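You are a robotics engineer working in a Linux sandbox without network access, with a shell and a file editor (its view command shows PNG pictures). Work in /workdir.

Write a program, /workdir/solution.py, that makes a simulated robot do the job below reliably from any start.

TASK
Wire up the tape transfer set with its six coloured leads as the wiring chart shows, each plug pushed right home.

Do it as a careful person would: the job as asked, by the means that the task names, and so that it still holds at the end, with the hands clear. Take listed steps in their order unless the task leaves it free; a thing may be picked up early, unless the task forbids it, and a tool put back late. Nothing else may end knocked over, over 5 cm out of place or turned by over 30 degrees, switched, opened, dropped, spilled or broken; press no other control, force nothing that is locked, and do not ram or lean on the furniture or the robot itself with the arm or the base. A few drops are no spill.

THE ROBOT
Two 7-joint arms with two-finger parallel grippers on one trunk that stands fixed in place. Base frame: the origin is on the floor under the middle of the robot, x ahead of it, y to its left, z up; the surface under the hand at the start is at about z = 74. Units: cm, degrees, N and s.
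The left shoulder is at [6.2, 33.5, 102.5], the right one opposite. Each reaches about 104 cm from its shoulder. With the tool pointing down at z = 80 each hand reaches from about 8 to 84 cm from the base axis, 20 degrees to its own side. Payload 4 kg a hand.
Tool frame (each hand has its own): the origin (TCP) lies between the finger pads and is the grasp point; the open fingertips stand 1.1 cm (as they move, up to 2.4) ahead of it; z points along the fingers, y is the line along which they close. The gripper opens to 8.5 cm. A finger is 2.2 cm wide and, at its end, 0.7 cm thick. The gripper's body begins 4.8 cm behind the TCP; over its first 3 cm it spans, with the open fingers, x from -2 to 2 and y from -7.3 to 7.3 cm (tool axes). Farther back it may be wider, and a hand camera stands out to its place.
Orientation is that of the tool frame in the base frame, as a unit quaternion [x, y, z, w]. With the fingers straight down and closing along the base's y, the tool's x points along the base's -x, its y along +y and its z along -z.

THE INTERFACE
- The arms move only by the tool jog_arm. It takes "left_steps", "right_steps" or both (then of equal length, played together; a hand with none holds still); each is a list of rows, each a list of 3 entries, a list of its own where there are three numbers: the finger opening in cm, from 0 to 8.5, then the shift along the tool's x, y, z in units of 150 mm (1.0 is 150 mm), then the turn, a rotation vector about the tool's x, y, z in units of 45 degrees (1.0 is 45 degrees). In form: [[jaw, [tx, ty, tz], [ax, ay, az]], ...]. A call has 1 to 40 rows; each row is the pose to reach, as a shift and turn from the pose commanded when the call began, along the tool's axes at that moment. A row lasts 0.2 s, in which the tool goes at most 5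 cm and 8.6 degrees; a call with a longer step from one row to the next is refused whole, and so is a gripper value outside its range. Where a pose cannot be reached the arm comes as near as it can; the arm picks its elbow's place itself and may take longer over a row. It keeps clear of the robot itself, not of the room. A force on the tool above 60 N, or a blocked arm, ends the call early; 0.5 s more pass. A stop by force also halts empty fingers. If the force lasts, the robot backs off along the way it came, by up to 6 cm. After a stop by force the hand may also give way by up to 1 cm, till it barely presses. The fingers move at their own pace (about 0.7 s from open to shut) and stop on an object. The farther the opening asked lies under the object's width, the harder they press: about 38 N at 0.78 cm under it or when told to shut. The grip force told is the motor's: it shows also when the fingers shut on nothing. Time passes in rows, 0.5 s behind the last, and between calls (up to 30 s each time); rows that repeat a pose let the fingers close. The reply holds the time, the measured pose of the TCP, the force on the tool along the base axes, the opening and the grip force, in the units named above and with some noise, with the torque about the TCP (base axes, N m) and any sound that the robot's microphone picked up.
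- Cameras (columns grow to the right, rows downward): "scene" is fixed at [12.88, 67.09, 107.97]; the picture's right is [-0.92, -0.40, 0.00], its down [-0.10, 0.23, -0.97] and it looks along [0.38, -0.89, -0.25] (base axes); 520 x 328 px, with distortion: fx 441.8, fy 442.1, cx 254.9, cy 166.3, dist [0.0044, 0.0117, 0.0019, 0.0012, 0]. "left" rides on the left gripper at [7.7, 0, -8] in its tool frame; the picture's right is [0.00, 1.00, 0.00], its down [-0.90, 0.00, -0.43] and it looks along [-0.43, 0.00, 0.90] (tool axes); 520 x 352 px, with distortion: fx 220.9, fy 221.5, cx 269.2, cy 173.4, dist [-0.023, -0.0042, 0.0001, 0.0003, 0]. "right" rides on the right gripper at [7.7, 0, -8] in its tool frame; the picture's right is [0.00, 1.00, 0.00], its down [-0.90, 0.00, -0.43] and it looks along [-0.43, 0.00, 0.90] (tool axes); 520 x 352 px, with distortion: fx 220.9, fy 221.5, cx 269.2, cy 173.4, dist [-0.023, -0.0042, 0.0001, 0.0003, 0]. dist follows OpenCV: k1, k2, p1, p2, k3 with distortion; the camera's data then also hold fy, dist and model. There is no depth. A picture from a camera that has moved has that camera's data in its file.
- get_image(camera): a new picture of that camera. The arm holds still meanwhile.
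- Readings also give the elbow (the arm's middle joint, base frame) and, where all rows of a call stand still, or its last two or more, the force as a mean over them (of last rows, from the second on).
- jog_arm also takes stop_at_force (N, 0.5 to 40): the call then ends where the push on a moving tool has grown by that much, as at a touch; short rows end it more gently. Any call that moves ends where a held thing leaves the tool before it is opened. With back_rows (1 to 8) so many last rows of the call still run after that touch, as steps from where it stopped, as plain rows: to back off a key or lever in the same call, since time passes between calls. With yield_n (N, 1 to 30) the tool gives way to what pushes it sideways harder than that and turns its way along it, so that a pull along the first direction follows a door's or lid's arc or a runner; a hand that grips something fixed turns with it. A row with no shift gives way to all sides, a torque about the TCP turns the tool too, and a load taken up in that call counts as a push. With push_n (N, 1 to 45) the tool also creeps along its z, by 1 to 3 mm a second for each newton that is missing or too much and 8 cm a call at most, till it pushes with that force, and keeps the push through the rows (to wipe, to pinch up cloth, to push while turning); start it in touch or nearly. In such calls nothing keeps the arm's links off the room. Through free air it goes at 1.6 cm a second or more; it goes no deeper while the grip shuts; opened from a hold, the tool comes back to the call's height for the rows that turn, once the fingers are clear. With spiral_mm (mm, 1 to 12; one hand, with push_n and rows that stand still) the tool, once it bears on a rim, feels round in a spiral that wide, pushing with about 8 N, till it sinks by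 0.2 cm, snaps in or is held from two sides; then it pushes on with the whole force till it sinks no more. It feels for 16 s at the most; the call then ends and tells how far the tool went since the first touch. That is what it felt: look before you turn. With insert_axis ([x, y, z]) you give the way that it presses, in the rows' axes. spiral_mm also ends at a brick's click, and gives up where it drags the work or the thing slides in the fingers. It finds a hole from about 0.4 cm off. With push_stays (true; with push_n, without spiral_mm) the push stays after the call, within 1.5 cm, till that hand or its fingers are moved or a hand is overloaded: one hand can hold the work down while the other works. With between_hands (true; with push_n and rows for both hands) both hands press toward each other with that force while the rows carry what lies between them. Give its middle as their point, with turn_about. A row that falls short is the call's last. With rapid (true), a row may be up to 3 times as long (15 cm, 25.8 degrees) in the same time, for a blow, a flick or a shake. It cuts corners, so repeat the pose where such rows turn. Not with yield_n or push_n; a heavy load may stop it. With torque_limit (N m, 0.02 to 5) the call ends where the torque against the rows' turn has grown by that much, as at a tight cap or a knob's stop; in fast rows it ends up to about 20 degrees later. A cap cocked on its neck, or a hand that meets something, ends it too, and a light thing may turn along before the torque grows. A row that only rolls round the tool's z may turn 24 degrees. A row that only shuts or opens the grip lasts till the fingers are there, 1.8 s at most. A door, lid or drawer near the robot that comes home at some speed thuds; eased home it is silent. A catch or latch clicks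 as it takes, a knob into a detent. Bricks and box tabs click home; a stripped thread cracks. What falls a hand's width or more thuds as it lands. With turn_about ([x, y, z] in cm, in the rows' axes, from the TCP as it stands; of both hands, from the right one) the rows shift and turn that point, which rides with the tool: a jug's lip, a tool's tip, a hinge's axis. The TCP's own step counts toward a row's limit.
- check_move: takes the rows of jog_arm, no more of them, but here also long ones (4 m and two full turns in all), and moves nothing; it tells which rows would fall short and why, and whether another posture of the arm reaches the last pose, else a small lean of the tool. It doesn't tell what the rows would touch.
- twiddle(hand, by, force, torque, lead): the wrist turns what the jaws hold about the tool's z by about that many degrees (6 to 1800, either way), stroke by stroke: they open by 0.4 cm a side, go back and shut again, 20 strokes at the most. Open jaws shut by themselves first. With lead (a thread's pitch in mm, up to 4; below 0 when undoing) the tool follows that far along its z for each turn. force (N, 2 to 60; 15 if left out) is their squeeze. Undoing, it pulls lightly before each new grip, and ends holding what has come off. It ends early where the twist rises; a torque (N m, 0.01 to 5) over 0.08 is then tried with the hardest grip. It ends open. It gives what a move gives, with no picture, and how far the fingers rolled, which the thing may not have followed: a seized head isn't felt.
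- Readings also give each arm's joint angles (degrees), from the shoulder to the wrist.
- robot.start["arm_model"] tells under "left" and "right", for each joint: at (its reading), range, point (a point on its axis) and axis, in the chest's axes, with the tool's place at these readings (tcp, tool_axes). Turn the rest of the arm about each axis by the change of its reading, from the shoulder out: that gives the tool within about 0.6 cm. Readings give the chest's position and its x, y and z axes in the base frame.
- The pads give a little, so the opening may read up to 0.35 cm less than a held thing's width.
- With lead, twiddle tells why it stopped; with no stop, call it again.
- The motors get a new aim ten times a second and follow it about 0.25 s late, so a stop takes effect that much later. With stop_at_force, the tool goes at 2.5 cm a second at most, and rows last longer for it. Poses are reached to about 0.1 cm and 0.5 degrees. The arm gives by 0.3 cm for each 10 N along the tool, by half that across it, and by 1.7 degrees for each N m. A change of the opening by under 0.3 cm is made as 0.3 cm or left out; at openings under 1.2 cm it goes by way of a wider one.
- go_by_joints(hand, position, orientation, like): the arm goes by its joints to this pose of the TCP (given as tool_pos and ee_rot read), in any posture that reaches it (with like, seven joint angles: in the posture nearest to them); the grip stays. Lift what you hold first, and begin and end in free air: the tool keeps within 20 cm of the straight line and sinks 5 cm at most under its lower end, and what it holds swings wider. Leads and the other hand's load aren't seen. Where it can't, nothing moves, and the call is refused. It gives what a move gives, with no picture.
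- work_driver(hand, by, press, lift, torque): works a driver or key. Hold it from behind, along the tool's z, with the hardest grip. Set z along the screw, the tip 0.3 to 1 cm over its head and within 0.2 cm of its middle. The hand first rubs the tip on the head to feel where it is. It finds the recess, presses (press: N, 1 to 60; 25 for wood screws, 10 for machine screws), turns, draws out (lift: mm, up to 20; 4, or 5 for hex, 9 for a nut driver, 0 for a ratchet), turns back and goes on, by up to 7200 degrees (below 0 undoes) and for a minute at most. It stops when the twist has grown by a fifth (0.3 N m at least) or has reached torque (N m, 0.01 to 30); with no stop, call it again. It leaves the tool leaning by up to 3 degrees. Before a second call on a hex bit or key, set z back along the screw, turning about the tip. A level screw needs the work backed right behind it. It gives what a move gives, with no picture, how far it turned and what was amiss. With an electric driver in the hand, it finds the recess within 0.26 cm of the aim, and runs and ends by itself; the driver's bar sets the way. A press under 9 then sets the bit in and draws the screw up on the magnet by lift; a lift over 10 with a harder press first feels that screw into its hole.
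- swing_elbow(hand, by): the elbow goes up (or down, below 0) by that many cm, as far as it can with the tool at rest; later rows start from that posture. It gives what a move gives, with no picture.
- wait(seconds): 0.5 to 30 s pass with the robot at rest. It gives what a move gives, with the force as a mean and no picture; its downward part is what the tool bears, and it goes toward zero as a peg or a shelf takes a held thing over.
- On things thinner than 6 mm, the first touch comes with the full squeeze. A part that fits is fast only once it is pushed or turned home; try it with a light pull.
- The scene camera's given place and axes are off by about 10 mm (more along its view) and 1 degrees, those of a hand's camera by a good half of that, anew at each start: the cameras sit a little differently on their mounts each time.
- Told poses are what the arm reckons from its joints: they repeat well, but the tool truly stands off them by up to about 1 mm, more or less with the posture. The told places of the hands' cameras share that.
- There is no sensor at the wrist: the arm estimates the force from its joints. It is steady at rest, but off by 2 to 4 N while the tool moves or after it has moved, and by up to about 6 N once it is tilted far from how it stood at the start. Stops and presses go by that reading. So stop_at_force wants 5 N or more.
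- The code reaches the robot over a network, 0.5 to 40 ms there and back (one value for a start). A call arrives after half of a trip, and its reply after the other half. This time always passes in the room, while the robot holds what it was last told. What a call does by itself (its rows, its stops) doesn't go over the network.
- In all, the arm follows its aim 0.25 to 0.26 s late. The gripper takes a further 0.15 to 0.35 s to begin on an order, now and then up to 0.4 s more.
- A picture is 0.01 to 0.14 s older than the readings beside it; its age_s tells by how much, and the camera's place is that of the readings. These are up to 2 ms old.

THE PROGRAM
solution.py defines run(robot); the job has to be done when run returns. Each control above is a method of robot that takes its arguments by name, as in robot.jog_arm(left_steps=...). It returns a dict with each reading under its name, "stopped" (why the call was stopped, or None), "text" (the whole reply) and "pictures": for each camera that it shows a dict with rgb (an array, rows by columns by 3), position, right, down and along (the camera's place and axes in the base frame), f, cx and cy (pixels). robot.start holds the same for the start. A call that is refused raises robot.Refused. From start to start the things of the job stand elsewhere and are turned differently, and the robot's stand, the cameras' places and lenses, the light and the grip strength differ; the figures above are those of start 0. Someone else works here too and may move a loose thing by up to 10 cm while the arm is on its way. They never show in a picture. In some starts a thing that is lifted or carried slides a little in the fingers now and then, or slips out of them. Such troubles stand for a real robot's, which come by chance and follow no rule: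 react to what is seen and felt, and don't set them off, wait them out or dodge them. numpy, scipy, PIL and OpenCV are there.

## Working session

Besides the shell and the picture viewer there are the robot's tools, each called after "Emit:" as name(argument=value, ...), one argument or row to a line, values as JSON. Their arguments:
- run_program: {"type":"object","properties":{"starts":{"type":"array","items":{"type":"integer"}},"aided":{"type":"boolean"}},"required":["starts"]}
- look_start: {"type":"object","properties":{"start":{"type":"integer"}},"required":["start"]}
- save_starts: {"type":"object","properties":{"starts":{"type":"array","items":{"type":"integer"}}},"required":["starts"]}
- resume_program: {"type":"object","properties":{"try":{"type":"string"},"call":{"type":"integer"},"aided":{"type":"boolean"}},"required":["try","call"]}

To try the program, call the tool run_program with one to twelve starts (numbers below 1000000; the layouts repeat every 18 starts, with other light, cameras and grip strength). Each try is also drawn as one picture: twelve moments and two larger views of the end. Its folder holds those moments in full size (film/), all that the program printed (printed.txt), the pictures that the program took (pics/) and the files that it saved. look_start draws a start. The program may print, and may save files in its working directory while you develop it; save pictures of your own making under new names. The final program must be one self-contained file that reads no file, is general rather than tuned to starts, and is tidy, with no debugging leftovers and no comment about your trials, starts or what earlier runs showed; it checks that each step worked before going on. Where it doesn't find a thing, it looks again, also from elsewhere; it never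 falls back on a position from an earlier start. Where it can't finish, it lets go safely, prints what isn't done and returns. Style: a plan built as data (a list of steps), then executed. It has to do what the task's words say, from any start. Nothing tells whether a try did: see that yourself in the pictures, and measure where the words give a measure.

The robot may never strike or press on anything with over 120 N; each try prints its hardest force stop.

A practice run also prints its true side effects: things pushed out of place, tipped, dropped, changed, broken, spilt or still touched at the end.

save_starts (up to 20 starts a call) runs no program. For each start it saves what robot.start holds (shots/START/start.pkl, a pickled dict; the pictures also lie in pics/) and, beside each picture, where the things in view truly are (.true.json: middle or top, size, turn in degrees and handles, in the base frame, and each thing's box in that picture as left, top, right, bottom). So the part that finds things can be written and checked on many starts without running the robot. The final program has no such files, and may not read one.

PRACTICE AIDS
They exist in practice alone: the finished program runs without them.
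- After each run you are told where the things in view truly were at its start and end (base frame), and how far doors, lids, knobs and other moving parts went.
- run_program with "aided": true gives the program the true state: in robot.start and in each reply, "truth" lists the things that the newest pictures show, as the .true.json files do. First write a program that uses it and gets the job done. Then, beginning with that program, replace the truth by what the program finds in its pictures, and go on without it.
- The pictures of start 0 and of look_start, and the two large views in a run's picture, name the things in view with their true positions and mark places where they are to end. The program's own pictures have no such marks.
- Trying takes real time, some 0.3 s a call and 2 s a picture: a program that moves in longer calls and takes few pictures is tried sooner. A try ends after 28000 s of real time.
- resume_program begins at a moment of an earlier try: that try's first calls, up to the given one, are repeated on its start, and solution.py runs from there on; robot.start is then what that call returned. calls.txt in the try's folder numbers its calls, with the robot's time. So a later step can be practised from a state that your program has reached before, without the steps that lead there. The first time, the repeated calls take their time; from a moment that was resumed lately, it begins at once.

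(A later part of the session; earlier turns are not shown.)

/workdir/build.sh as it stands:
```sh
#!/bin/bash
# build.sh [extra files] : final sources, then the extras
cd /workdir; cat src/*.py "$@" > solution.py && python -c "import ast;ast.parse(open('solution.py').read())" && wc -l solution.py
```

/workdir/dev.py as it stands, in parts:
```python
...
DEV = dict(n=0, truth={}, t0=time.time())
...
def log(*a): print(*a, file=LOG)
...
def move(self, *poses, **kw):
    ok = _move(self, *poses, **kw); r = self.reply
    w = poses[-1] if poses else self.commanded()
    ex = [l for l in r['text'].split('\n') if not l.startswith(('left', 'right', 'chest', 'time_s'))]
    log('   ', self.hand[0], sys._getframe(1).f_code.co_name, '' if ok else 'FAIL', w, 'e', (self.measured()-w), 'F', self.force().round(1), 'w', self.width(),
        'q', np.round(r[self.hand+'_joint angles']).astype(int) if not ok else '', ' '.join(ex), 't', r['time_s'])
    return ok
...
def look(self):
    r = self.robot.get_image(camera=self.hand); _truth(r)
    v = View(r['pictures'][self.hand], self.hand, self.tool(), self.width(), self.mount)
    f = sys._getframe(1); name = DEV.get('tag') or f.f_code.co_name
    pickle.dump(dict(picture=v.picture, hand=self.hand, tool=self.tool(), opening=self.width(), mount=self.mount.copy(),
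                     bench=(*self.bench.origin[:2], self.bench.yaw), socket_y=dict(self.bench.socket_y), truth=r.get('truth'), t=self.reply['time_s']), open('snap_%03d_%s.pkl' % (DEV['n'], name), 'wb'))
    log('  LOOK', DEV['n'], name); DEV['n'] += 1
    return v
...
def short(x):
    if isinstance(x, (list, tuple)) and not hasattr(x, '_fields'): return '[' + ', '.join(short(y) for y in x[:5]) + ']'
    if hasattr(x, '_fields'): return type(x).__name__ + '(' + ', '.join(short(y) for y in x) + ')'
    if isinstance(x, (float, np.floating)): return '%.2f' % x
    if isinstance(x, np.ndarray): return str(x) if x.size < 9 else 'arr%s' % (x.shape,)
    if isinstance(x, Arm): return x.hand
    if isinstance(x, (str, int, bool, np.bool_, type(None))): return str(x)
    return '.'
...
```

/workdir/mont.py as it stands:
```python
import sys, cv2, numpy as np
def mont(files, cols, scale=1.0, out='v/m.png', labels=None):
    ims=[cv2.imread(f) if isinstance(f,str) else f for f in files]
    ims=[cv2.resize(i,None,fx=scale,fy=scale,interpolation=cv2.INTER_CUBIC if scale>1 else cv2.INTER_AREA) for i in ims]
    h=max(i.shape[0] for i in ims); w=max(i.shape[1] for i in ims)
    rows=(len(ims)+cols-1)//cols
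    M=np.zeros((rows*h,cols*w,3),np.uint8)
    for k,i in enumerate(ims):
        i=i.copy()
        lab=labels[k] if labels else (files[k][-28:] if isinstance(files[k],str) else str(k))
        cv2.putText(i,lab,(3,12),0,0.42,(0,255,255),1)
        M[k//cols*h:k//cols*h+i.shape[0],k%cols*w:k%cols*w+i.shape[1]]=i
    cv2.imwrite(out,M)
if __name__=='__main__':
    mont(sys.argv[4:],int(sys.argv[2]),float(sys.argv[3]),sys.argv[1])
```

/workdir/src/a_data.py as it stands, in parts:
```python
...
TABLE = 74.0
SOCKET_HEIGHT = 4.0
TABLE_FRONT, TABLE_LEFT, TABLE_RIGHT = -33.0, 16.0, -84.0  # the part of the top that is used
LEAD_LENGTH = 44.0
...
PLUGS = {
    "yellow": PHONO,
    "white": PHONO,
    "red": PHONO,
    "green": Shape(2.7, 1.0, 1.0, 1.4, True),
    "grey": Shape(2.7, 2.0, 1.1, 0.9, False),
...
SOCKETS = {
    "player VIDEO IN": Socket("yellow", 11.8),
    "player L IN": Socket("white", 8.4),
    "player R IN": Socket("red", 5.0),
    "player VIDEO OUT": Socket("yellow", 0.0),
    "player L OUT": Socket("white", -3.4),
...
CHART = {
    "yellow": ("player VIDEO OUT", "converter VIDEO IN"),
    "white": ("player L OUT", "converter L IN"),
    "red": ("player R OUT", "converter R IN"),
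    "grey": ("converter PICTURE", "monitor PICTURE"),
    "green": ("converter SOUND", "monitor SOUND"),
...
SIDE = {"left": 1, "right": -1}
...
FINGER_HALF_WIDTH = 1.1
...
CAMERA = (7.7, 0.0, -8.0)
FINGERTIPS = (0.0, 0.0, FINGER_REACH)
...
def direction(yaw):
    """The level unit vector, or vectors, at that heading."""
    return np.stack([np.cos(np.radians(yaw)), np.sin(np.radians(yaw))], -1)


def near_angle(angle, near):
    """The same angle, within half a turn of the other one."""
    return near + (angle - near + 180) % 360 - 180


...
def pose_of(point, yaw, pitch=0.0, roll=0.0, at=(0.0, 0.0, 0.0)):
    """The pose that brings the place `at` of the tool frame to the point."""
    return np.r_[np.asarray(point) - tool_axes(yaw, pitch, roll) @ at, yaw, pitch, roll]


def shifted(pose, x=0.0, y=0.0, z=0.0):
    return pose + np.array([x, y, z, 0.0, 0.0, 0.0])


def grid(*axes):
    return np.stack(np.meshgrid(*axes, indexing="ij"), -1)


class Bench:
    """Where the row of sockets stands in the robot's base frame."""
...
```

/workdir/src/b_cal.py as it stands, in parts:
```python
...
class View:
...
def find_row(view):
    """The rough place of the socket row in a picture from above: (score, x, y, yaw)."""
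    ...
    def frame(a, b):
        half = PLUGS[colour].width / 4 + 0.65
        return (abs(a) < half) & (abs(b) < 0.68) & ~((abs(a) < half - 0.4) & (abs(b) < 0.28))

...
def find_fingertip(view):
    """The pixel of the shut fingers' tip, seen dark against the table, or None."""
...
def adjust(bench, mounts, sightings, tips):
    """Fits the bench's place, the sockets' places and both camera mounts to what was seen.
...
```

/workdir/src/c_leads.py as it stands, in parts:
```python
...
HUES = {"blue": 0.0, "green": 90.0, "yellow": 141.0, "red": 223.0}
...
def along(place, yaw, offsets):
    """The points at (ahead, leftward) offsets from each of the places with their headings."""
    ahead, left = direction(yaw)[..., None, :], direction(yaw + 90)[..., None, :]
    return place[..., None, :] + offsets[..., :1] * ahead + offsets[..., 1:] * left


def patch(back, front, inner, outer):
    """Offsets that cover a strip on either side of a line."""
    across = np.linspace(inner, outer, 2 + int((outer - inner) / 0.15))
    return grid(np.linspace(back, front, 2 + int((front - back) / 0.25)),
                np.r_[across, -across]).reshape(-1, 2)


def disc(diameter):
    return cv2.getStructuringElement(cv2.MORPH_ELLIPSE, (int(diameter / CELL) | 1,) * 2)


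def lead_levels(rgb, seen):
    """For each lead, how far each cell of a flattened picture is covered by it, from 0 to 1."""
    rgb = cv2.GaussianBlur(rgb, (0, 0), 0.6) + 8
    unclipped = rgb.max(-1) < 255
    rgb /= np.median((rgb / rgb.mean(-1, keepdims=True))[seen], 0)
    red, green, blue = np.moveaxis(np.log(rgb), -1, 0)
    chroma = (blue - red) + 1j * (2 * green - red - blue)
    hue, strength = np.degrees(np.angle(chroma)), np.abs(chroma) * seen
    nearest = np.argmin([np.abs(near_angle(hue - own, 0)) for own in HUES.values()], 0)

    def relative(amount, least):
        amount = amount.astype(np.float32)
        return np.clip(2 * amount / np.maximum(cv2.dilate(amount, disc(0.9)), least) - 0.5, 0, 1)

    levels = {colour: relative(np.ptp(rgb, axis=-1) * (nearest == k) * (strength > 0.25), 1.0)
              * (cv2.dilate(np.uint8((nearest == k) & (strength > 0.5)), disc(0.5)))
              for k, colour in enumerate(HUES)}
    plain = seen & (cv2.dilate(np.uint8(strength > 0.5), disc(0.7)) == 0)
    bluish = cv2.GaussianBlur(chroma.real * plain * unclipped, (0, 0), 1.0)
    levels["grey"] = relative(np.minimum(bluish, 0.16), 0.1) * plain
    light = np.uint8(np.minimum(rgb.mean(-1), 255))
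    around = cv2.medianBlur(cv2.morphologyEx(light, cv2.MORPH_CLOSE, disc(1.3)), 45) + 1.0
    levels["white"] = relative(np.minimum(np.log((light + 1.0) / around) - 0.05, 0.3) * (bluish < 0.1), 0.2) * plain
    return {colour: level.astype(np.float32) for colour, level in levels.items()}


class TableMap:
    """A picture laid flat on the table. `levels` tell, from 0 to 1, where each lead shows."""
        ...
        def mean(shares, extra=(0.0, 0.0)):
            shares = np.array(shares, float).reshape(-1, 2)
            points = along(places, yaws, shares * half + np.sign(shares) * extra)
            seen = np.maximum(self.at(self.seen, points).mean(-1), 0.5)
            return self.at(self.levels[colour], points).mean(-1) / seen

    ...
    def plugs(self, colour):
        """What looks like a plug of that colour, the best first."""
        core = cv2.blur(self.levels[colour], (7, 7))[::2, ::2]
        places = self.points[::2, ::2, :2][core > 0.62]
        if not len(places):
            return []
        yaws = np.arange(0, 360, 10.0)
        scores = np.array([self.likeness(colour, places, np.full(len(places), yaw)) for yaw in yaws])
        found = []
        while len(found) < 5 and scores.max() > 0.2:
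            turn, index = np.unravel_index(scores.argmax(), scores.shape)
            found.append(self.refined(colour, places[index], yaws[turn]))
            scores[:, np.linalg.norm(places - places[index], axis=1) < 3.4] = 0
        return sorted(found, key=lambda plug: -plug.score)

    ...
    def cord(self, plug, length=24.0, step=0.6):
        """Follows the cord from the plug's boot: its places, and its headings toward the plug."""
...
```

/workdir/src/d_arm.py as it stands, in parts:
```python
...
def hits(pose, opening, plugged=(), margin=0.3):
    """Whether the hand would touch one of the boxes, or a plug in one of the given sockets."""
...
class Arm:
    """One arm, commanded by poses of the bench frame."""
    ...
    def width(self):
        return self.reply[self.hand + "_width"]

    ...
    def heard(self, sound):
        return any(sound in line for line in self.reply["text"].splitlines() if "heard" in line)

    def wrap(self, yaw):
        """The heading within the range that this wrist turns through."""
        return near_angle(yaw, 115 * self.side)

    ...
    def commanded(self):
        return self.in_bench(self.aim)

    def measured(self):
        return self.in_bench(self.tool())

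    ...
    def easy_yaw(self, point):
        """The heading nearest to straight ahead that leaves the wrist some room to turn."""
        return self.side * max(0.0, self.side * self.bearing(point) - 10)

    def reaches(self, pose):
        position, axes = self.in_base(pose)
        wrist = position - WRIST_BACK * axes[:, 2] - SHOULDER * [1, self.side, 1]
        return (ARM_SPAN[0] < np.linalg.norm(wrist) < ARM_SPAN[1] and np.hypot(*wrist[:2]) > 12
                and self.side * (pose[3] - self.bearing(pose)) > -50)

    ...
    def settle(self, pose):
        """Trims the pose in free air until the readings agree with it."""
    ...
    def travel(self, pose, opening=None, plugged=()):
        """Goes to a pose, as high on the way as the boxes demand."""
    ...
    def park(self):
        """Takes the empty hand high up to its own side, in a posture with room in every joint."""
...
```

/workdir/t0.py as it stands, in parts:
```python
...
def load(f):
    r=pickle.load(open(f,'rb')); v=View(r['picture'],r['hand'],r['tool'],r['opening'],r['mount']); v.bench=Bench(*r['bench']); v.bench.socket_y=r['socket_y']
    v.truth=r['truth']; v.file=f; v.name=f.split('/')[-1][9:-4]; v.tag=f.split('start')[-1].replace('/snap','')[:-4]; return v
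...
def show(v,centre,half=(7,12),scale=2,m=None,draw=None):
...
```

```bash
cd /workdir && python - <<'EOF'
p='src/c_leads.py'; s=open(p).read()
s=s.replace("places = self.points[::2, ::2, :2][core > 0.62]","places = self.points[::2, ::2, :2][(core > 0.62) & (self.points[::2, ::2, 0] < -0.9)]")
s+='''
    def cover(self, colours, place, yaw, offsets):
        """The share of the offsets, from each place and heading, that those leads cover."""
        layer = np.max([self.levels[colour] for colour in colours], 0)
        return (self.at(layer, along(place, yaw, offsets)) > 0.5).mean(-1)

    def hindrance(self, plug):
        """What is in the way of fingers beside the plug: "nothing", a "cord", or "more"."""
        shape, others = PLUGS[plug.colour], [colour for colour in PLUGS if colour != plug.colour]
        half, hued = shape.width / 2, [colour for colour in others if colour in HUES]

        def cover(colours, *strip):
            return self.cover(colours, plug.place, plug.yaw, patch(*strip))

        if cover([plug.colour], -0.9, 0.9, 0, half - 0.3) < 0.85 and cover(others, -0.9, 0.9, 0, half - 0.3) > 0.1:
            return "more"
        beside = along(plug.place, plug.yaw, patch(-1.5, 0.9, half + 0.3, half + 1.2))
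        for level in self.levels.values():
            if (self.at(cv2.morphologyEx(level, cv2.MORPH_OPEN, disc(0.8)), beside) > 0.6).mean() > 0.04:
                return "more"
        if (cover(PLUGS, -1.5, 0.9, half + 0.4, half + 1.2) > 0.03
                or cover(hued, -2.0, shape.length / 2 + shape.nose, 0, half + 0.4) > 0.015):
            return "cord"
        return "nothing"
'''
open(p,'w').write(s)
EOF
cat > src/e_survey.py <<'EOF'


# ---------------------------------------------------------------- finding the sockets

# Camera places as (x, y, z, yaw, pitch). Those for finding the row are in the base frame.
ROW_LOOKS = [{"left": (36, 10, 110, 0, 15), "right": (36, -15, 110, 0, 15)},
             {"left": (42, 22, 112, 0, 12), "right": (42, -28, 112, 0, 12)},
             {"left": (30, 0, 108, 0, 22), "right": (30, -5, 108, 0, 22)}]
FAR_LOOKS = {"left": [(-21, 0, 99, 10, 20), (-21, -28, 99, 15, 24)],
             "right": [(-21, -48, 99, -10, 20), (-21, -16, 99, -20, 24)]}
NEAR_LOOKS = {"left": [(-11, -3, 96, 0, 10), (-17, -14, 91, 0, 25), (-12, -26, 96, 0, 15)],
              "right": [(-15, -54, 96, -10, 20), (-17, -42, 92, 0, 25), (-11, -17, 96, 0, 10)]}
TIP_LOOKS = [(-22, 92), (-16, 90), (-26, 96)]  # the TCP's x and z, with the table as background


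def camera_pose(x, y, z, yaw, pitch):
    return pose_of((x, y, z), yaw, pitch, at=CAMERA)


def views_from(arm, places):
    poses = [camera_pose(*place) for place in places]
    return [arm.look() for pose in poses if arm.reaches(pose) and arm.travel(pose, opening=0.0)]


def sight_fingertip(arm):
    """A picture of the shut fingers and their tip's pixel in it, in a list; else an empty one."""
    y = FAR_LOOKS[arm.hand][0][1] - 6 * arm.side
    for x, z in TIP_LOOKS:
        arm.travel(np.array([x, y, z, 20.0 * arm.side, 5.0, 0.0]), opening=0.0)
        view = arm.look()
        pixel = find_fingertip(view)
        if pixel is not None:
            return [(view, pixel)]
    return []


def calibrate(bench, arms, views, tips):
    """Fits the sockets' places and the cameras' mounts. False if the pictures don't bear it out."""
    for search in (2.5, 0.8, 0.4):
        sightings = [(view, find_sockets(view, bench, search)) for view in views]
        if not any(pixels for _, pixels in sightings):
            return False
        miss = adjust(bench, {hand: arm.mount for hand, arm in arms.items()}, sightings, tips)
    found = {hand: {name for view, pixels in sightings if view.hand == hand for name in pixels}
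             for hand in arms}
    return miss < 0.5 and min(map(len, found.values())) >= 5 and len(found["left"] | found["right"]) >= 11


def survey(bench, arms):
    """Finds the row of sockets from high up, then measures it from afar and from close by."""
    for looks in ROW_LOOKS:
        bench.place(0.0, 0.0, 0.0)
        rows, views, tips = [], [], []
        for arm in arms.values():
            arm.mount[:] = 0
            rows += [find_row(view) for view in views_from(arm, [looks[arm.hand]])]
            arm.park()
        if not rows or max(rows)[0] < 2.0:
            continue
        bench.place(*max(rows)[1:])
        for arm in arms.values():
            tips += sight_fingertip(arm)
            views += views_from(arm, FAR_LOOKS[arm.hand])
            arm.park()
        if not calibrate(bench, arms, views, tips):
            continue
        for arm in arms.values():
            views += views_from(arm, NEAR_LOOKS[arm.hand])
            arm.park()
        if calibrate(bench, arms, views, tips):
            return True
    return False
EOF
cat > src/f_job.py <<'EOF'


# ---------------------------------------------------------------- the job

# A grip: the arm, its pose with the fingers down around the thing, and how far they open for it.
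Grip = namedtuple("Grip", "arm pose opening")
# A plug as found, with a wide and a close map of the table around it.
Sight = namedtuple("Sight", "plug wide close")

GRIP_BACK = 0.3  # the fingertips take a plug this far behind the middle of its body
PITCHES = (8.0, 12.0, 16.0, 20.0, 25.0, 30.0)
CLEAR_OF_PANELS = -9.0
ASIDE_Y = -76.0
PUSH_LIMIT = 32.0
DRAG_LIMIT = 12.0
ATTEMPTS = 7
LOOKOUTS = [(-19.0, 33.0, -2.0), (-25.0, 26.0, -10.0), (-11.0, 23.0, -2.0)]  # x, height, pitch
CLOSE_LOOKS = [(0, 20, -12), (3, 20, -5), (6, 20, 0), (9, 20, 5), (12, 20, 10), (-4, 20, -25),
               (-6, 26, -30), (6, 28, 0)]  # how far back from the thing, height, pitch


def on_table(place, yaw, pitch=0.0, roll=0.0, above=0.0):
    """The pose whose shut fingertips stand at that place, their lowest edge just on the table."""
    lowest = FINGER_HALF_WIDTH * np.sin(np.radians(abs(pitch))) + 0.6 * np.sin(np.radians(abs(roll)))
    return pose_of(np.r_[place, TABLE + lowest + above], yaw, pitch, roll, at=FINGERTIPS)


def around_plug(arm, place, yaw, pitch, above=0.0):
    return on_table(place - GRIP_BACK * direction(yaw), arm.wrap(yaw), pitch, above=above)


class Job:
    def __init__(self, robot):
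        self.bench = Bench()
        self.arms = {hand: Arm(robot, self.bench, hand) for hand in SIDE}
        self.plugged = set()
        self.expected = {}  # (colour, end): the y at which that plug is to be looked for first

    # ------------------------------------------------------------ choosing and moving arms

    def by_preference(self, hand):
        return sorted(self.arms.values(), key=lambda arm: arm.hand != hand)

    def allows(self, arm, pose, opening, margin=0.3):
        """Whether the arm can stand at the pose, and come down to it from above."""
        return all(arm.reaches(way) and not hits(way, opening, self.plugged, margin)
                   for way in (pose, shifted(pose, z=3), shifted(pose, z=6)))

    def go(self, arm, pose, opening=None):
        """Brings the arm to a pose, with the other one out of its way."""
        for other in self.arms.values():
            if other is not arm:
                other.park()
        return arm.travel(pose, opening, self.plugged)

    def go_empty(self, arm, pose, opening):
        """The same with an empty hand, which can start afresh from its parking posture."""
        if self.go(arm, pose, opening):
            return True
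        arm.park()
        return self.go(arm, pose, opening)

    # ------------------------------------------------------------ looking

    def map_from(self, hand, eyes, height=0.5):
        """The table as seen from the first of the (x, y, height, pitch) that a camera can go to."""
        for arm in self.by_preference(hand):
            for x, y, above, pitch in eyes:
                pose = camera_pose(x, y, TABLE + above, arm.easy_yaw((x + 5, y)), pitch)
                if (arm.reaches(pose) and not hits(pose, 0.0, self.plugged, 1.0)
                        and self.go_empty(arm, pose, 0.0)):
                    return TableMap(arm.look(), self.bench, height)
        return None

    def loose_plugs(self, table, colour):
        """The plugs in a map, but for those that stick in sockets."""
        stuck = [self.bench.socket(name) - (1.4, 0, 0) for name in self.plugged
                 if SOCKETS[name].colour == colour]
        shadows = [table.eye + (at - table.eye) * (table.eye[2] - table.z) / (table.eye[2] - at[2])
                   for at in stuck]
        return [plug for plug in table.plugs(colour)
                if all(np.linalg.norm(plug.place - shadow[:2]) > 3.0 for shadow in shadows)]

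    def locate(self, colour, end):
        """Finds a lead's loose plug at its left or right end, and checks it from close by."""
        side, expected = SIDE[end], self.expected[colour, end]
        either = bool(self.plugged & set(CHART[colour]))
        spots = [(x, y, height, pitch) for y in expected + np.array([0, -22, 22, -44, 44, -66, 66])
                 for x, height, pitch in LOOKOUTS if TABLE_RIGHT + 10 < y < TABLE_LEFT - 2]
        spots.sort(key=lambda spot: abs(spot[1] - expected) + 1.2 * abs(spot[2] - LOOKOUTS[0][1]))
        rejected = []
        for count, spot in enumerate(spots):
            wide = self.map_from(end, [spot])
            guesses = [plug for plug in (self.loose_plugs(wide, colour) if wide else [])
                       if plug.score > 0.3 and (either or count > 3 or side * direction(plug.yaw)[1] > -0.3)]
            for guess in guesses[:2]:
                if count < 3 and any(np.linalg.norm(guess.place - place) < 2 for place in rejected):
                    continue
                x, y = guess.place - 2 * direction(guess.yaw)
                close = self.map_from(end, [(x - back, y, height, pitch) for back, height, pitch in CLOSE_LOOKS])
                for plug in self.loose_plugs(close, colour) if close else []:
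                    if np.linalg.norm(plug.place - guess.place) < 12 and plug.score > (0.55 if count < 3 else 0.42):
                        self.expected[colour, end] = plug.place[1]
                        return Sight(plug, wide, close)
                rejected.append(guess.place)
        return None

    # ------------------------------------------------------------ planning grips

    def socket_pose(self, colour, socket, pitch, gap=0.0):
        """The pose that holds a plug, taken with that pitch, with its nose that far off the socket."""
        shape = PLUGS[colour]
        place = self.bench.socket(socket)[:2] - (shape.length / 2 + shape.nose + GRIP_BACK + gap, 0)
        return on_table(place, 0.0, pitch, above=SOCKET_HEIGHT - shape.height / 2)

    def plugging_grip(self, plug, end, socket):
        """A grip on the plug's body from which it can go into the socket, or None."""
        opening = PLUGS[plug.colour].width + 1.0
        for arm in self.by_preference(end):
            for pitch in PITCHES:
                pose = around_plug(arm, plug.place, plug.yaw, pitch)
                home = self.socket_pose(plug.colour, socket, pitch, -PLUGS[plug.colour].nose - 0.3)
                if (abs(pose[3]) < 170 and self.allows(arm, pose, opening) and arm.reaches(shifted(home, x=1, z=3))
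                        and not hits(home, opening, margin=0.0)):
                    return Grip(arm, pose, opening)
        return None

    def carrying_grip(self, plug, end, above):
        """Any grip on the plug's body, with the fingertips that far above the table, or None."""
        opening = PLUGS[plug.colour].width + 1.0
        for arm in self.by_preference(end):
            for pitch in (0.0, 8.0, -8.0, 16.0):
                pose = around_plug(arm, plug.place, plug.yaw, pitch, above)
                if self.allows(arm, pose, opening):
                    return Grip(arm, pose, opening)
        return None

    def cord_grip(self, sight, end, skip):
        """A pinch on the plug's cord where nothing else lies beside it, or None."""
        plug, table = sight.plug, sight.close
        places, yaws = table.cord(plug)
        others = [colour for colour in PLUGS if colour != plug.colour]
        good = ((table.cover([plug.colour], places, yaws, patch(-1.0, 1.0, 0, 0.05)) > 0.8)
                & (table.cover(others, places, yaws, patch(-1.6, 1.6, 0, 1.7)) < 0.02))
        for index in np.flatnonzero(good[2 + skip:]) + 2 + skip:
            for arm in self.by_preference(end):
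                for yaw in sorted(arm.wrap(yaws[index] + np.array([0, 180])), key=abs):
                    pose = on_table(places[index], yaw)
                    if self.allows(arm, pose, 1.8):
                        return Grip(arm, pose, 1.8)
        return None

    def anchor(self, colour):
        """Where the lead's cord leaves a plug that is already in, or None."""
        for name in self.plugged & set(CHART[colour]):
            return self.bench.socket(name)[:2] - (4.0, 0.0)
        return None

    def laying_pose(self, sight, end, grip, wanted):
        """The pose that lays the gripped plug down on a free spot near the wanted one, or None."""
        plug, arm = sight.plug, grip.arm
        others = [colour for colour in PLUGS if colour != plug.colour]
        tries = grid(np.arange(-26, CLEAR_OF_PANELS - 0.9, 1.0), wanted[1] + np.arange(-12, 13, 1.0),
                     SIDE[end] * np.arange(30, 121, 15.0)).reshape(-1, 3)
        places, yaws = tries[:, :2], tries[:, 2]
        turns = near_angle(yaws - plug.yaw, 0)
        ground = patch(-3.5, 3.0, 0, 2.8)[::5]
        costs = (np.linalg.norm(places - wanted, axis=1) + 0.05 * np.abs(turns)
                 + 0.5 * np.maximum(0, (plug.place - places) @ direction(plug.yaw))
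                 + 150 * sight.wide.cover(others, places, yaws, ground)
                 + 10 * (1 - sight.wide.at(sight.wide.seen, places)))
        usable = (places[:, 1] > ASIDE_Y - 3) & (places[:, 1] < TABLE_LEFT - 5)
        if self.anchor(plug.colour) is not None:
            tails = places - 2.3 * direction(yaws)
            usable &= np.linalg.norm(tails - self.anchor(plug.colour), axis=1) < LEAD_LENGTH - 6
        held = (grip.pose[:2] - plug.place) @ direction(plug.yaw + np.array([0, 90])).T
        for index in np.argsort(costs)[usable[np.argsort(costs)]][:300]:
            pose = np.r_[along(places[index], yaws[index], held[None])[0], grip.pose[2],
                         grip.pose[3] + turns[index], grip.pose[4:]]
            if -60 < arm.side * pose[3] < 280 and self.allows(arm, pose, grip.opening):
                return pose
        return None

    # ------------------------------------------------------------ taking and laying down

    def aim_at(self, grip, plug):
        """Hovers over a body grip and corrects it by a last look. None if the plug has gone."""
        arm = grip.arm
        if not self.go_empty(arm, shifted(grip.pose, z=6), grip.opening):
            return None
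        for seen in TableMap(arm.look(), self.bench).plugs(plug.colour):
            turn = near_angle(seen.yaw - plug.yaw, 0)
            if seen.score > 0.4 and np.linalg.norm(seen.place - plug.place) < 1.0 and abs(turn) < 12:
                return grip._replace(pose=grip.pose + np.r_[seen.place - plug.place, 0, turn, 0, 0])
        return None

    def take(self, grip, width):
        """Lowers the hovering fingers, feels for the table and shuts them. True if they hold."""
        arm, pose = grip.arm, grip.pose
        arm.move(shifted(pose, z=1.5), step=2.5)
        arm.settle(shifted(pose, z=1.5))
        resting = arm.force()
        arm.move(shifted(pose, z=0.55), step=0.5)
        if (arm.force() - resting)[2] < 7:
            arm.move(shifted(pose, z=-0.2), step=0.4, hold=2)
            rise = np.clip(arm.measured()[2] - pose[2], 0.0, 0.4)
            arm.move(shifted(pose, z=0.05 + rise), step=0.4)
            arm.move(opening=0.0, hold=3)
            if -0.35 < arm.width() - width < 0.15:
                return True
        self.let_go(arm, grip.opening)
        return False

    def let_go(self, arm, opening):
        arm.move(opening=opening, hold=2)
        arm.move(shifted(arm.commanded(), z=6), step=2.0, hold=0)

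    def carry(self, grip, target, height):
        """Takes what the fingers hold to another place on the table and lets go of it there."""
        arm, start = grip.arm, grip.arm.commanded()
        outward = min(0.0, max(target[0] - start[0], -3.0))
        ways = shifted(start, z=height), shifted(start, x=outward, z=height), shifted(target, z=height)
        arrived = arm.move(*ways, step=0.5, turn=4.0, stop_at_force=DRAG_LIMIT)
        below = arm.commanded()
        below[2] = grip.pose[2] + 0.15
        arm.move(below, step=1.0, stop_at_force=DRAG_LIMIT)
        self.let_go(arm, grip.opening)
        return arrived

    def rake(self, sight, end, skip):
        """Draws the cord behind a plug away from the panels with the shut, leaning fingers."""
        places, _ = sight.close.cord(sight.plug)
        behind = 0.6 * np.arange(len(places))
        costs = np.abs(behind - 2.0 - 3.0 * skip) + 8 * np.maximum(0, places[:, 0] + 2.0)
        for index in np.argsort(costs):
            for arm in self.by_preference(end):
                for lean in (12.0, 20.0, 28.0):
                    place = np.array([min(places[index, 0] + 1.4, -0.9), places[index, 1]])
                    pose = on_table(place, 90.0 * arm.side, 0.0, -lean * arm.side, above=0.08)
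                    out = shifted(pose, x=CLEAR_OF_PANELS - 3 - place[0])
                    if self.allows(arm, pose, 0.0, 0.1) and arm.reaches(out):
                        if not self.go_empty(arm, shifted(pose, x=-1.5, z=6), 0.0):
                            return
                        arm.move(shifted(pose, z=2.0), step=2.0)
                        arm.settle(shifted(pose, z=2.0))
                        arm.move(pose, step=0.3, stop_at_force=8)
                        arm.move(np.r_[out[:2], arm.commanded()[2], out[3:]], step=0.5, stop_at_force=2 * DRAG_LIMIT)
                        arm.move(shifted(arm.commanded(), x=0.5), shifted(arm.commanded(), x=0.5, z=6), step=2.0)
                        return

    def shift(self, sight, end, wanted, attempt):
        """Moves a plug to a free spot near the wanted one, by whatever grip its place allows."""
        plug = sight.plug
        hindrance = sight.close.hindrance(plug)
        grip = None
        if hindrance != "more" and attempt % 3 < 2:
            grip = self.carrying_grip(plug, end, 0.0 if hindrance == "nothing" else 0.45)
        by_body = grip is not None
        if not by_body:
            grip = self.cord_grip(sight, end, 4 * (attempt // 3))
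            far = grip is None or np.linalg.norm(grip.pose[:2] - plug.place) > 10
            if far and plug.place[0] > CLEAR_OF_PANELS:
                return self.rake(sight, end, attempt % 3)
        target = self.laying_pose(sight, end, grip, wanted) if grip else None
        if target is None:
            return None
        if by_body:
            grip = self.aim_at(grip, plug)
        elif not self.go_empty(grip.arm, shifted(grip.pose, z=6), grip.opening):
            return None
        if grip and self.take(grip, PLUGS[plug.colour].width if by_body else 0.45):
            self.carry(grip, target, 2.5)
            self.expected[plug.colour, end] = grip.arm.commanded()[1]
        return None

    # ------------------------------------------------------------ plugging in

    def push_home(self, arm, front, nose):
        """Pushes the held plug straight in from the pose where its nose meets the socket."""
        resting = arm.force()
        arm.move(shifted(front, x=0.1), step=0.3, hold=2)
        while not arm.heard("snap"):
            force, miss = arm.force() - resting, arm.measured() - front
            if force[0] < -PUSH_LIMIT or miss[0] > nose + 0.55:
                return False
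            if not arm.move(arm.commanded() + np.r_[0.25, 0.03 * force[1:], -0.7 * miss[3:]], hold=2):
                return arm.heard("snap")
        return True

    def plug_with(self, grip, colour, socket):
        """Carries the held plug to the socket and pushes it home; lets go only if that worked."""
        arm, start, shape = grip.arm, grip.arm.commanded(), PLUGS[colour]
        rise = arm.measured()[2] - grip.pose[2]
        front = shifted(self.socket_pose(colour, socket, grip.pose[4]), z=rise)
        before = shifted(front, x=-9.0, z=3.0)
        lifted = shifted(start, *(-direction(start[3])), z=4.0)
        turned = np.r_[0.7 * start[:2] + 0.3 * before[:2], before[2:]]
        turned[0] = min(turned[0], before[0])
        ways = [lifted, np.r_[min(lifted[0], CLEAR_OF_PANELS), lifted[1], before[2], lifted[3:]],
                turned, before, shifted(front, x=-1.0, z=2.5)]
        if not arm.move(*ways, step=2.0, turn=6.0) or arm.width() < shape.width - 0.4:
            return False
        arm.move(shifted(front, x=-0.5), step=1.0)
        arm.settle(shifted(front, x=-0.5))
        if self.push_home(arm, front, shape.nose):
            arm.move(arm.measured(), step=0.5)
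            self.plugged.add(socket)
            self.let_go(arm, grip.opening - 0.2)
            return True
        arm.move(shifted(front, x=-1.0), step=0.4)
        arm.move(shifted(front, x=-2.0, z=2.5), before, step=2.0)
        return False

    # ------------------------------------------------------------ the steps of the plan

    def find_sockets(self):
        for arm in sorted(self.arms.values(), key=lambda arm: arm.side * arm.commanded()[1]):
            arm.park()
        for colour, sockets in CHART.items():
            middle = np.mean([SOCKETS[name].y for name in sockets]) / 2 - 14
            self.expected.update({(colour, end): middle + 20 * side for end, side in SIDE.items()})
        return survey(self.bench, self.arms)

    def pull_aside(self, colour):
        """Pulls a lead to the right, out of the ground that the phono leads' loops will cover."""
        for attempt in range(ATTEMPTS):
            sight = self.locate(colour, "right")
            if sight is None:
                return False
            x, y = sight.plug.place
            if y < ASIDE_Y + 6:
                self.expected[colour, "left"] = y + LEAD_LENGTH + 3
                return True
            self.shift(sight, "right", np.array([min(x, CLEAR_OF_PANELS - 3), ASIDE_Y]), attempt)
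        return False

    def draw_out(self, colour):
        """Gets a lead's left plug away from the panels before other plugs stick out above it."""
        for attempt in range(ATTEMPTS):
            sight = self.locate(colour, "left")
            if sight is None:
                return False
            if sight.plug.place[0] < CLEAR_OF_PANELS + 1:
                return True
            self.shift(sight, "left", sight.plug.place - (5.0, 0.0), attempt)
        return False

    def plug_in(self, colour, end):
        socket = CHART[colour][end == "right"]
        for attempt in range(ATTEMPTS):
            sight = self.locate(colour, end)
            if sight is None:
                return False
            plug = sight.plug
            grip = self.plugging_grip(plug, end, socket)
            if grip is None or sight.close.hindrance(plug) != "nothing":
                self.shift(sight, end, plug.place - (3.0 * (plug.place[0] > -18), 0.0), attempt)
                continue
            grip = self.aim_at(grip, plug)
            if grip is None or not self.take(grip, PLUGS[colour].width):
                continue
            if self.plug_with(grip, colour, socket):
                return True
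            wanted = np.array([-16.0, self.bench.socket_y[socket] + 6 * SIDE[end]])
            target = self.laying_pose(sight, end, grip, wanted)
            target = grip.pose if target is None else target
            self.go(grip.arm, shifted(target, z=5))
            self.carry(grip, target, 0.0)
            self.expected[colour, end] = target[1]
        return False

    def clear_hands(self):
        for arm in self.arms.values():
            arm.park()
        return True


Step = namedtuple("Step", "action arguments")
PHONO_LEADS, OTHER_LEADS = ("red", "white", "yellow"), ("grey", "blue", "green")
PLAN = [
    Step(Job.find_sockets, ()),
    *[Step(Job.pull_aside, (colour,)) for colour in OTHER_LEADS],
    *[Step(Job.draw_out, (colour,)) for colour in OTHER_LEADS + PHONO_LEADS],
    *[Step(Job.plug_in, (colour, "left")) for colour in PHONO_LEADS],
    *[Step(Job.plug_in, (colour, "right")) for colour in reversed(PHONO_LEADS)],
    *[Step(Job.plug_in, (colour, "left")) for colour in ("blue", "green", "grey")],
    *[Step(Job.plug_in, (colour, "right")) for colour in ("grey", "green", "blue")],
    Step(Job.clear_hands, ()),
]


def run(robot):
    job = Job(robot)
    for step in PLAN:
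        if not step.action(job, *step.arguments):
            print("not done:", step.action.__name__, *step.arguments)
EOF
cat >> dev.py <<'EOF'
def method(cls, name, pre=False):
    f = getattr(cls, name)
    def g(self, *a, **k):
        if pre: log('>>', name, short(a))
        r = f(self, *a, **k); log(' <' if pre else '  ', name, short(a), '->', short(r)); return r
    g.__name__ = name; setattr(cls, name, g)
for _n in ('locate', 'shift', 'rake', 'plug_with'): method(Job, _n, True)
for _n in ('loose_plugs', 'plugging_grip', 'carrying_grip', 'cord_grip', 'laying_pose', 'aim_at', 'take', 'push_home'): method(Job, _n)
method(TableMap, 'hindrance')
_push = Job.push_home
def push_home(self, arm, *a):
    DEV['tag'] = 'held'; arm.look(); DEV['tag'] = None
    return _push(self, arm, *a)
Job.push_home = push_home
def _step(s):
    def g(job, *a):
        t = max(x.reply['time_s'] for x in job.arms.values()); log('\nSTEP', s.action.__name__, a, 't', t, 'calls', DEV.get('calls'))
        r = s.action(job, *a); log('DONE' if r else 'NOTDONE', s.action.__name__, a, 'took %.0f' % (max(x.reply['time_s'] for x in job.arms.values()) - t)); return r
    g.__name__ = s.action.__name__
    return s._replace(action=g)
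PLAN[:] = [_step(s) for s in PLAN]
_run = run
def run(robot):
    try: _run(robot)
    except Exception: log(traceback.format_exc()); print('CRASH', traceback.format_exc()[-300:])
    log('real', time.time() - DEV['t0'])
EOF
./build.sh dev.py
cat > t2.py <<'EOF'
from t0 import *
class R: start=pickle.load(open('shots/0/start.pkl','rb'))
j=Job(R()); j.bench.place(56.4,18,0)
for v in views('runs/012_start33/snap_*close_*.pkl')+views('runs/012_start20/snap_*close_grey.pkl'):
    col=v.name[6:]; m=TableMap(v,v.bench); P=m.plugs(col)
    if not P: continue
    p=min(P,key=lambda p:np.linalg.norm(p.place-m.eye[:2])); s=Sight(p,m,m); t=time.time()
    g=j.plugging_grip(p,v.hand,CHART[col][v.hand=='right']); c=j.cord_grip(s,v.hand,0); k=j.carrying_grip(p,v.hand,0) or c
    print(v.tag,p.place,round(p.score,2),m.hindrance(p),g and g.pose,c and c.pose[[0,1,3]],k and j.laying_pose(s,v.hand,k,p.place),'%.1f'%(time.time()-t))
for col in CHART:
  for end in SIDE:
    print(col,end,[p for p in PITCHES if not hits(j.socket_pose(col,CHART[col][end=='right'],p,-PLUGS[col].nose-.3),PLUGS[col].width+1,margin=0)],end=';')
EOF
python t2.py 2>&1 | tail -30
```

```text
1193 solution.py
33_016_close_yellow [-14.15  11.76] 1.0 nothing [-14.28  11.13  76.53  78.57   8.     0.  ] [-15.05   7.76  74.57] [-14.08  10.47  76.4   75.     0.     0.  ] 0.1
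33_018_close_white [-28.31  -6.65] 0.65 cord [-28.17  -7.26  76.53 102.4    8.     0.  ] [-27.43 -10.65 102.4 ] [-25.92  -5.94  76.4  105.     0.     0.  ] 0.1
33_020_close_red [-6.8  11.58] 0.99 more [-6.96 10.96 76.53 75.69  8.    0.  ] [-7.94  7.64 71.69] [-10.08  10.29  76.4   75.     0.     0.  ] 0.1
33_021_close_green [-30.76   4.6 ] 1.0 nothing [-30.65   3.81  76.58  98.22  12.     0.  ] [-30.13   0.55 -81.78] [-25.75   4.67  76.61 105.    16.     0.  ] 0.1
33_022_close_grey [ -3.4  -11.04] 0.89 cord None [ -4.93 -22.2   82.17] [-12.91 -21.92  76.4   75.     0.     0.  ] 0.1
33_025_close_yellow [-11.15 -35.73] 1.0 nothing [-11.08 -35.1   76.53 -95.84   8.     0.  ] [-10.85 -31.64 -91.84] [-11.   -35.43  76.4  -90.     0.     0.  ] 0.1
33_026_close_white [-16.4  -53.42] 0.81 nothing [-16.56 -52.81  76.53 -75.11   8.     0.  ] [-17.53 -49.49 -75.11] [-16.08 -53.13  76.4  -75.     0.     0.  ] 0.1
33_028_close_red [-17.95 -35.4 ] 0.99 nothing [-17.84 -34.77  76.53 -99.81   8.     0.  ] [-17.33 -31.35 -99.81] [-18.  -35.1  76.4 -90.    0.    0. ] 0.1
33_029_close_green [-24.57 -43.34] 1.0 nothing [-24.69 -42.39  76.61 -82.69  16.     0.  ] [-24.97 -39.26 -86.69] [-25.08 -43.05  76.4  -75.     0.     0.  ] 0.1
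33_031_close_grey [ -3.76 -59.38] 0.69 nothing None None None 0.1
20_021_close_grey [-0.75 -7.73] 0.66 cord None None None 0.1
20_030_close_grey [ -3.95 -55.96] 0.9 nothing None None None 0.1
yellow left [8.0, 12.0, 16.0, 20.0, 25.0, 30.0];yellow right [8.0, 12.0, 16.0, 20.0, 25.0, 30.0];white left [8.0, 12.0, 16.0, 20.0, 25.0, 30.0];white right [8.0, 12.0, 16.0, 20.0, 25.0, 30.0];red left [8.0, 12.0, 16.0, 20.0, 25.0, 30.0];red right [8.0, 12.0, 16.0, 20.0, 25.0, 30.0];grey left [8.0, 12.0, 16.0, 20.0, 25.0, 30.0];grey right [16.0, 20.0, 25.0, 30.0];green left [8.0, 12.0, 16.0, 20.0, 25.0, 30.0];green right [16.0, 20.0, 25.0, 30.0];blue left [8.0, 12.0, 16.0, 20.0, 25.0, 30.0];blue right [8.0, 12.0, 16.0, 20.0, 25.0, 30.0];
```

```bash
cd /workdir && cat > t2.py <<'EOF'
from t0 import *
ims=[];lab=[]
for v in views('runs/012_start*/snap_*close_*.pkl'):
    if 'start24' in v.file: continue
    col=v.name[6:]; m=TableMap(v,v.bench); P=[p for p in m.plugs(col) if p.score>.5]
    if not P: continue
    p=min(P,key=lambda p:np.linalg.norm(p.place-m.eye[:2])); h=m.hindrance(p)
    if h!='nothing': ims.append(show(v,p.place,(3,4),1.5,m)); lab.append(v.tag[:6]+h+col)
mont(ims,6,1,'v/m.png',lab)
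EOF
python t2.py 2>&1 | tail -30
```

```text
(no output)
```

View /workdir/v/m.png

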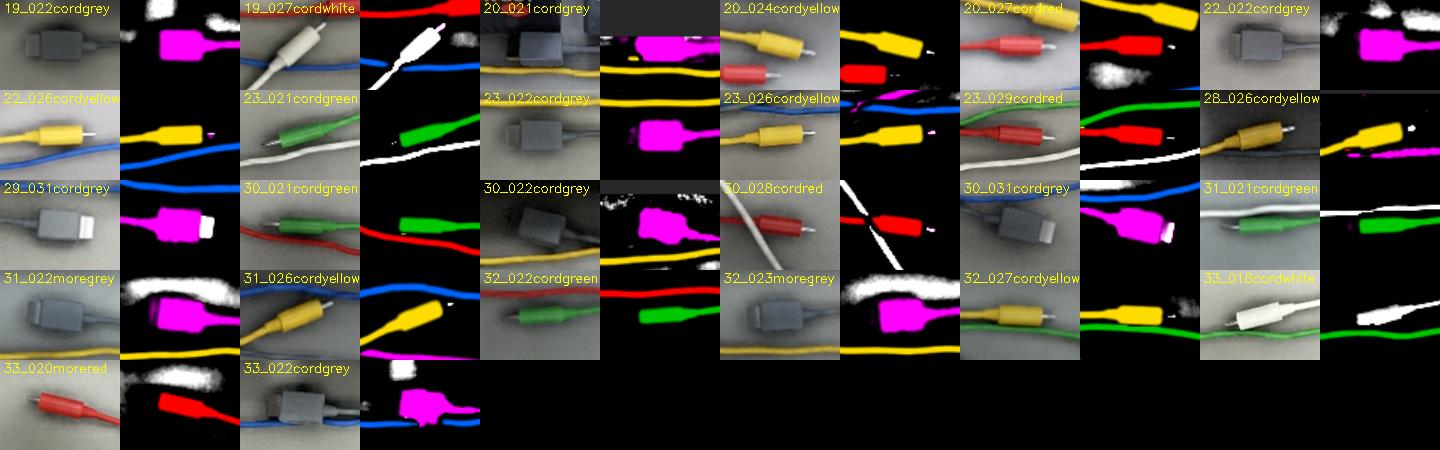

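```bash
cd /workdir && python - <<'EOF'
p='src/c_leads.py'; s=open(p).read()
a=s.index("    around = cv2.medianBlur("); b=s.index("    return {colour: level.astype")
s=s[:a]+'''    around = cv2.medianBlur(cv2.morphologyEx(light, cv2.MORPH_CLOSE, disc(1.3)), 45) + 1.0
    beside = cv2.morphologyEx(light, cv2.MORPH_OPEN, disc(2.1)) + 1.0
    lighter = np.log((light + 1.0) / np.maximum(1.05 * around, 1.17 * beside))
    levels["white"] = relative(np.minimum(lighter, 0.3) * (bluish < 0.1), 0.2) * plain
'''+s[b:]
open(p,'w').write(s)
EOF
python t2.py; python tfind.py 'runs/012_*/snap*' | grep white | head
```

```text
out white 27 score [0.48 0.66 0.95] mean [ 0.06 -0.02  0.17] sd [0.07 0.11 1.02] max [0.19 0.31 1.88] false [0.45 0.35 0.23]
close white 22 score [0.66 0.78 0.91] mean [0.04 0.01 0.63] sd [0.07 0.11 1.17] max [0.17 0.2  3.57] false []
pre white 21 score [0.55 0.59 0.87] mean [ 0.15 -0.02  0.35] sd [0.12 0.13 1.54] max [0.36 0.29 2.83] false []
('white', 'hit') [ 0.48  0.04 -0.31 -0.69] 19_014_out [-15.92 -43.35]
```

View /workdir/v/m.png

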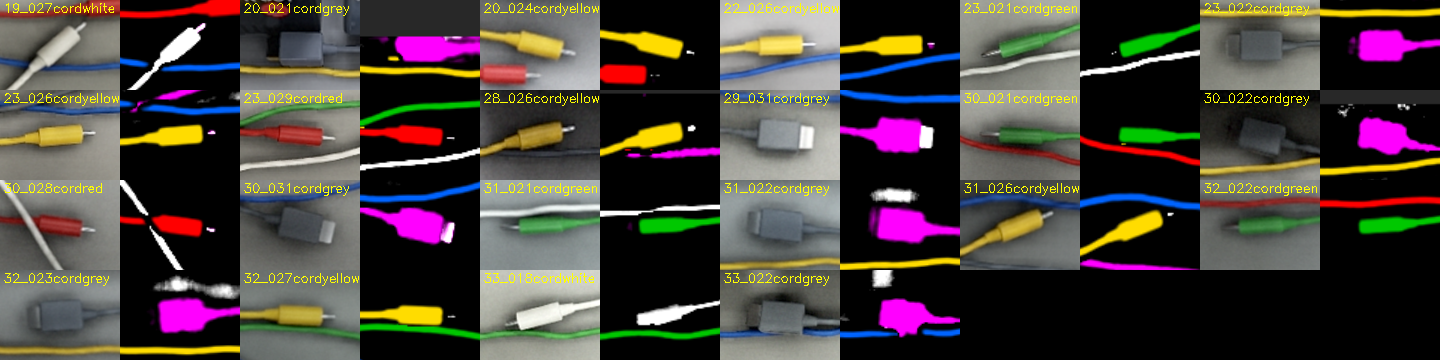

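```bash
cd /workdir && ./build.sh dev.py
```

```text
1195 solution.py
```

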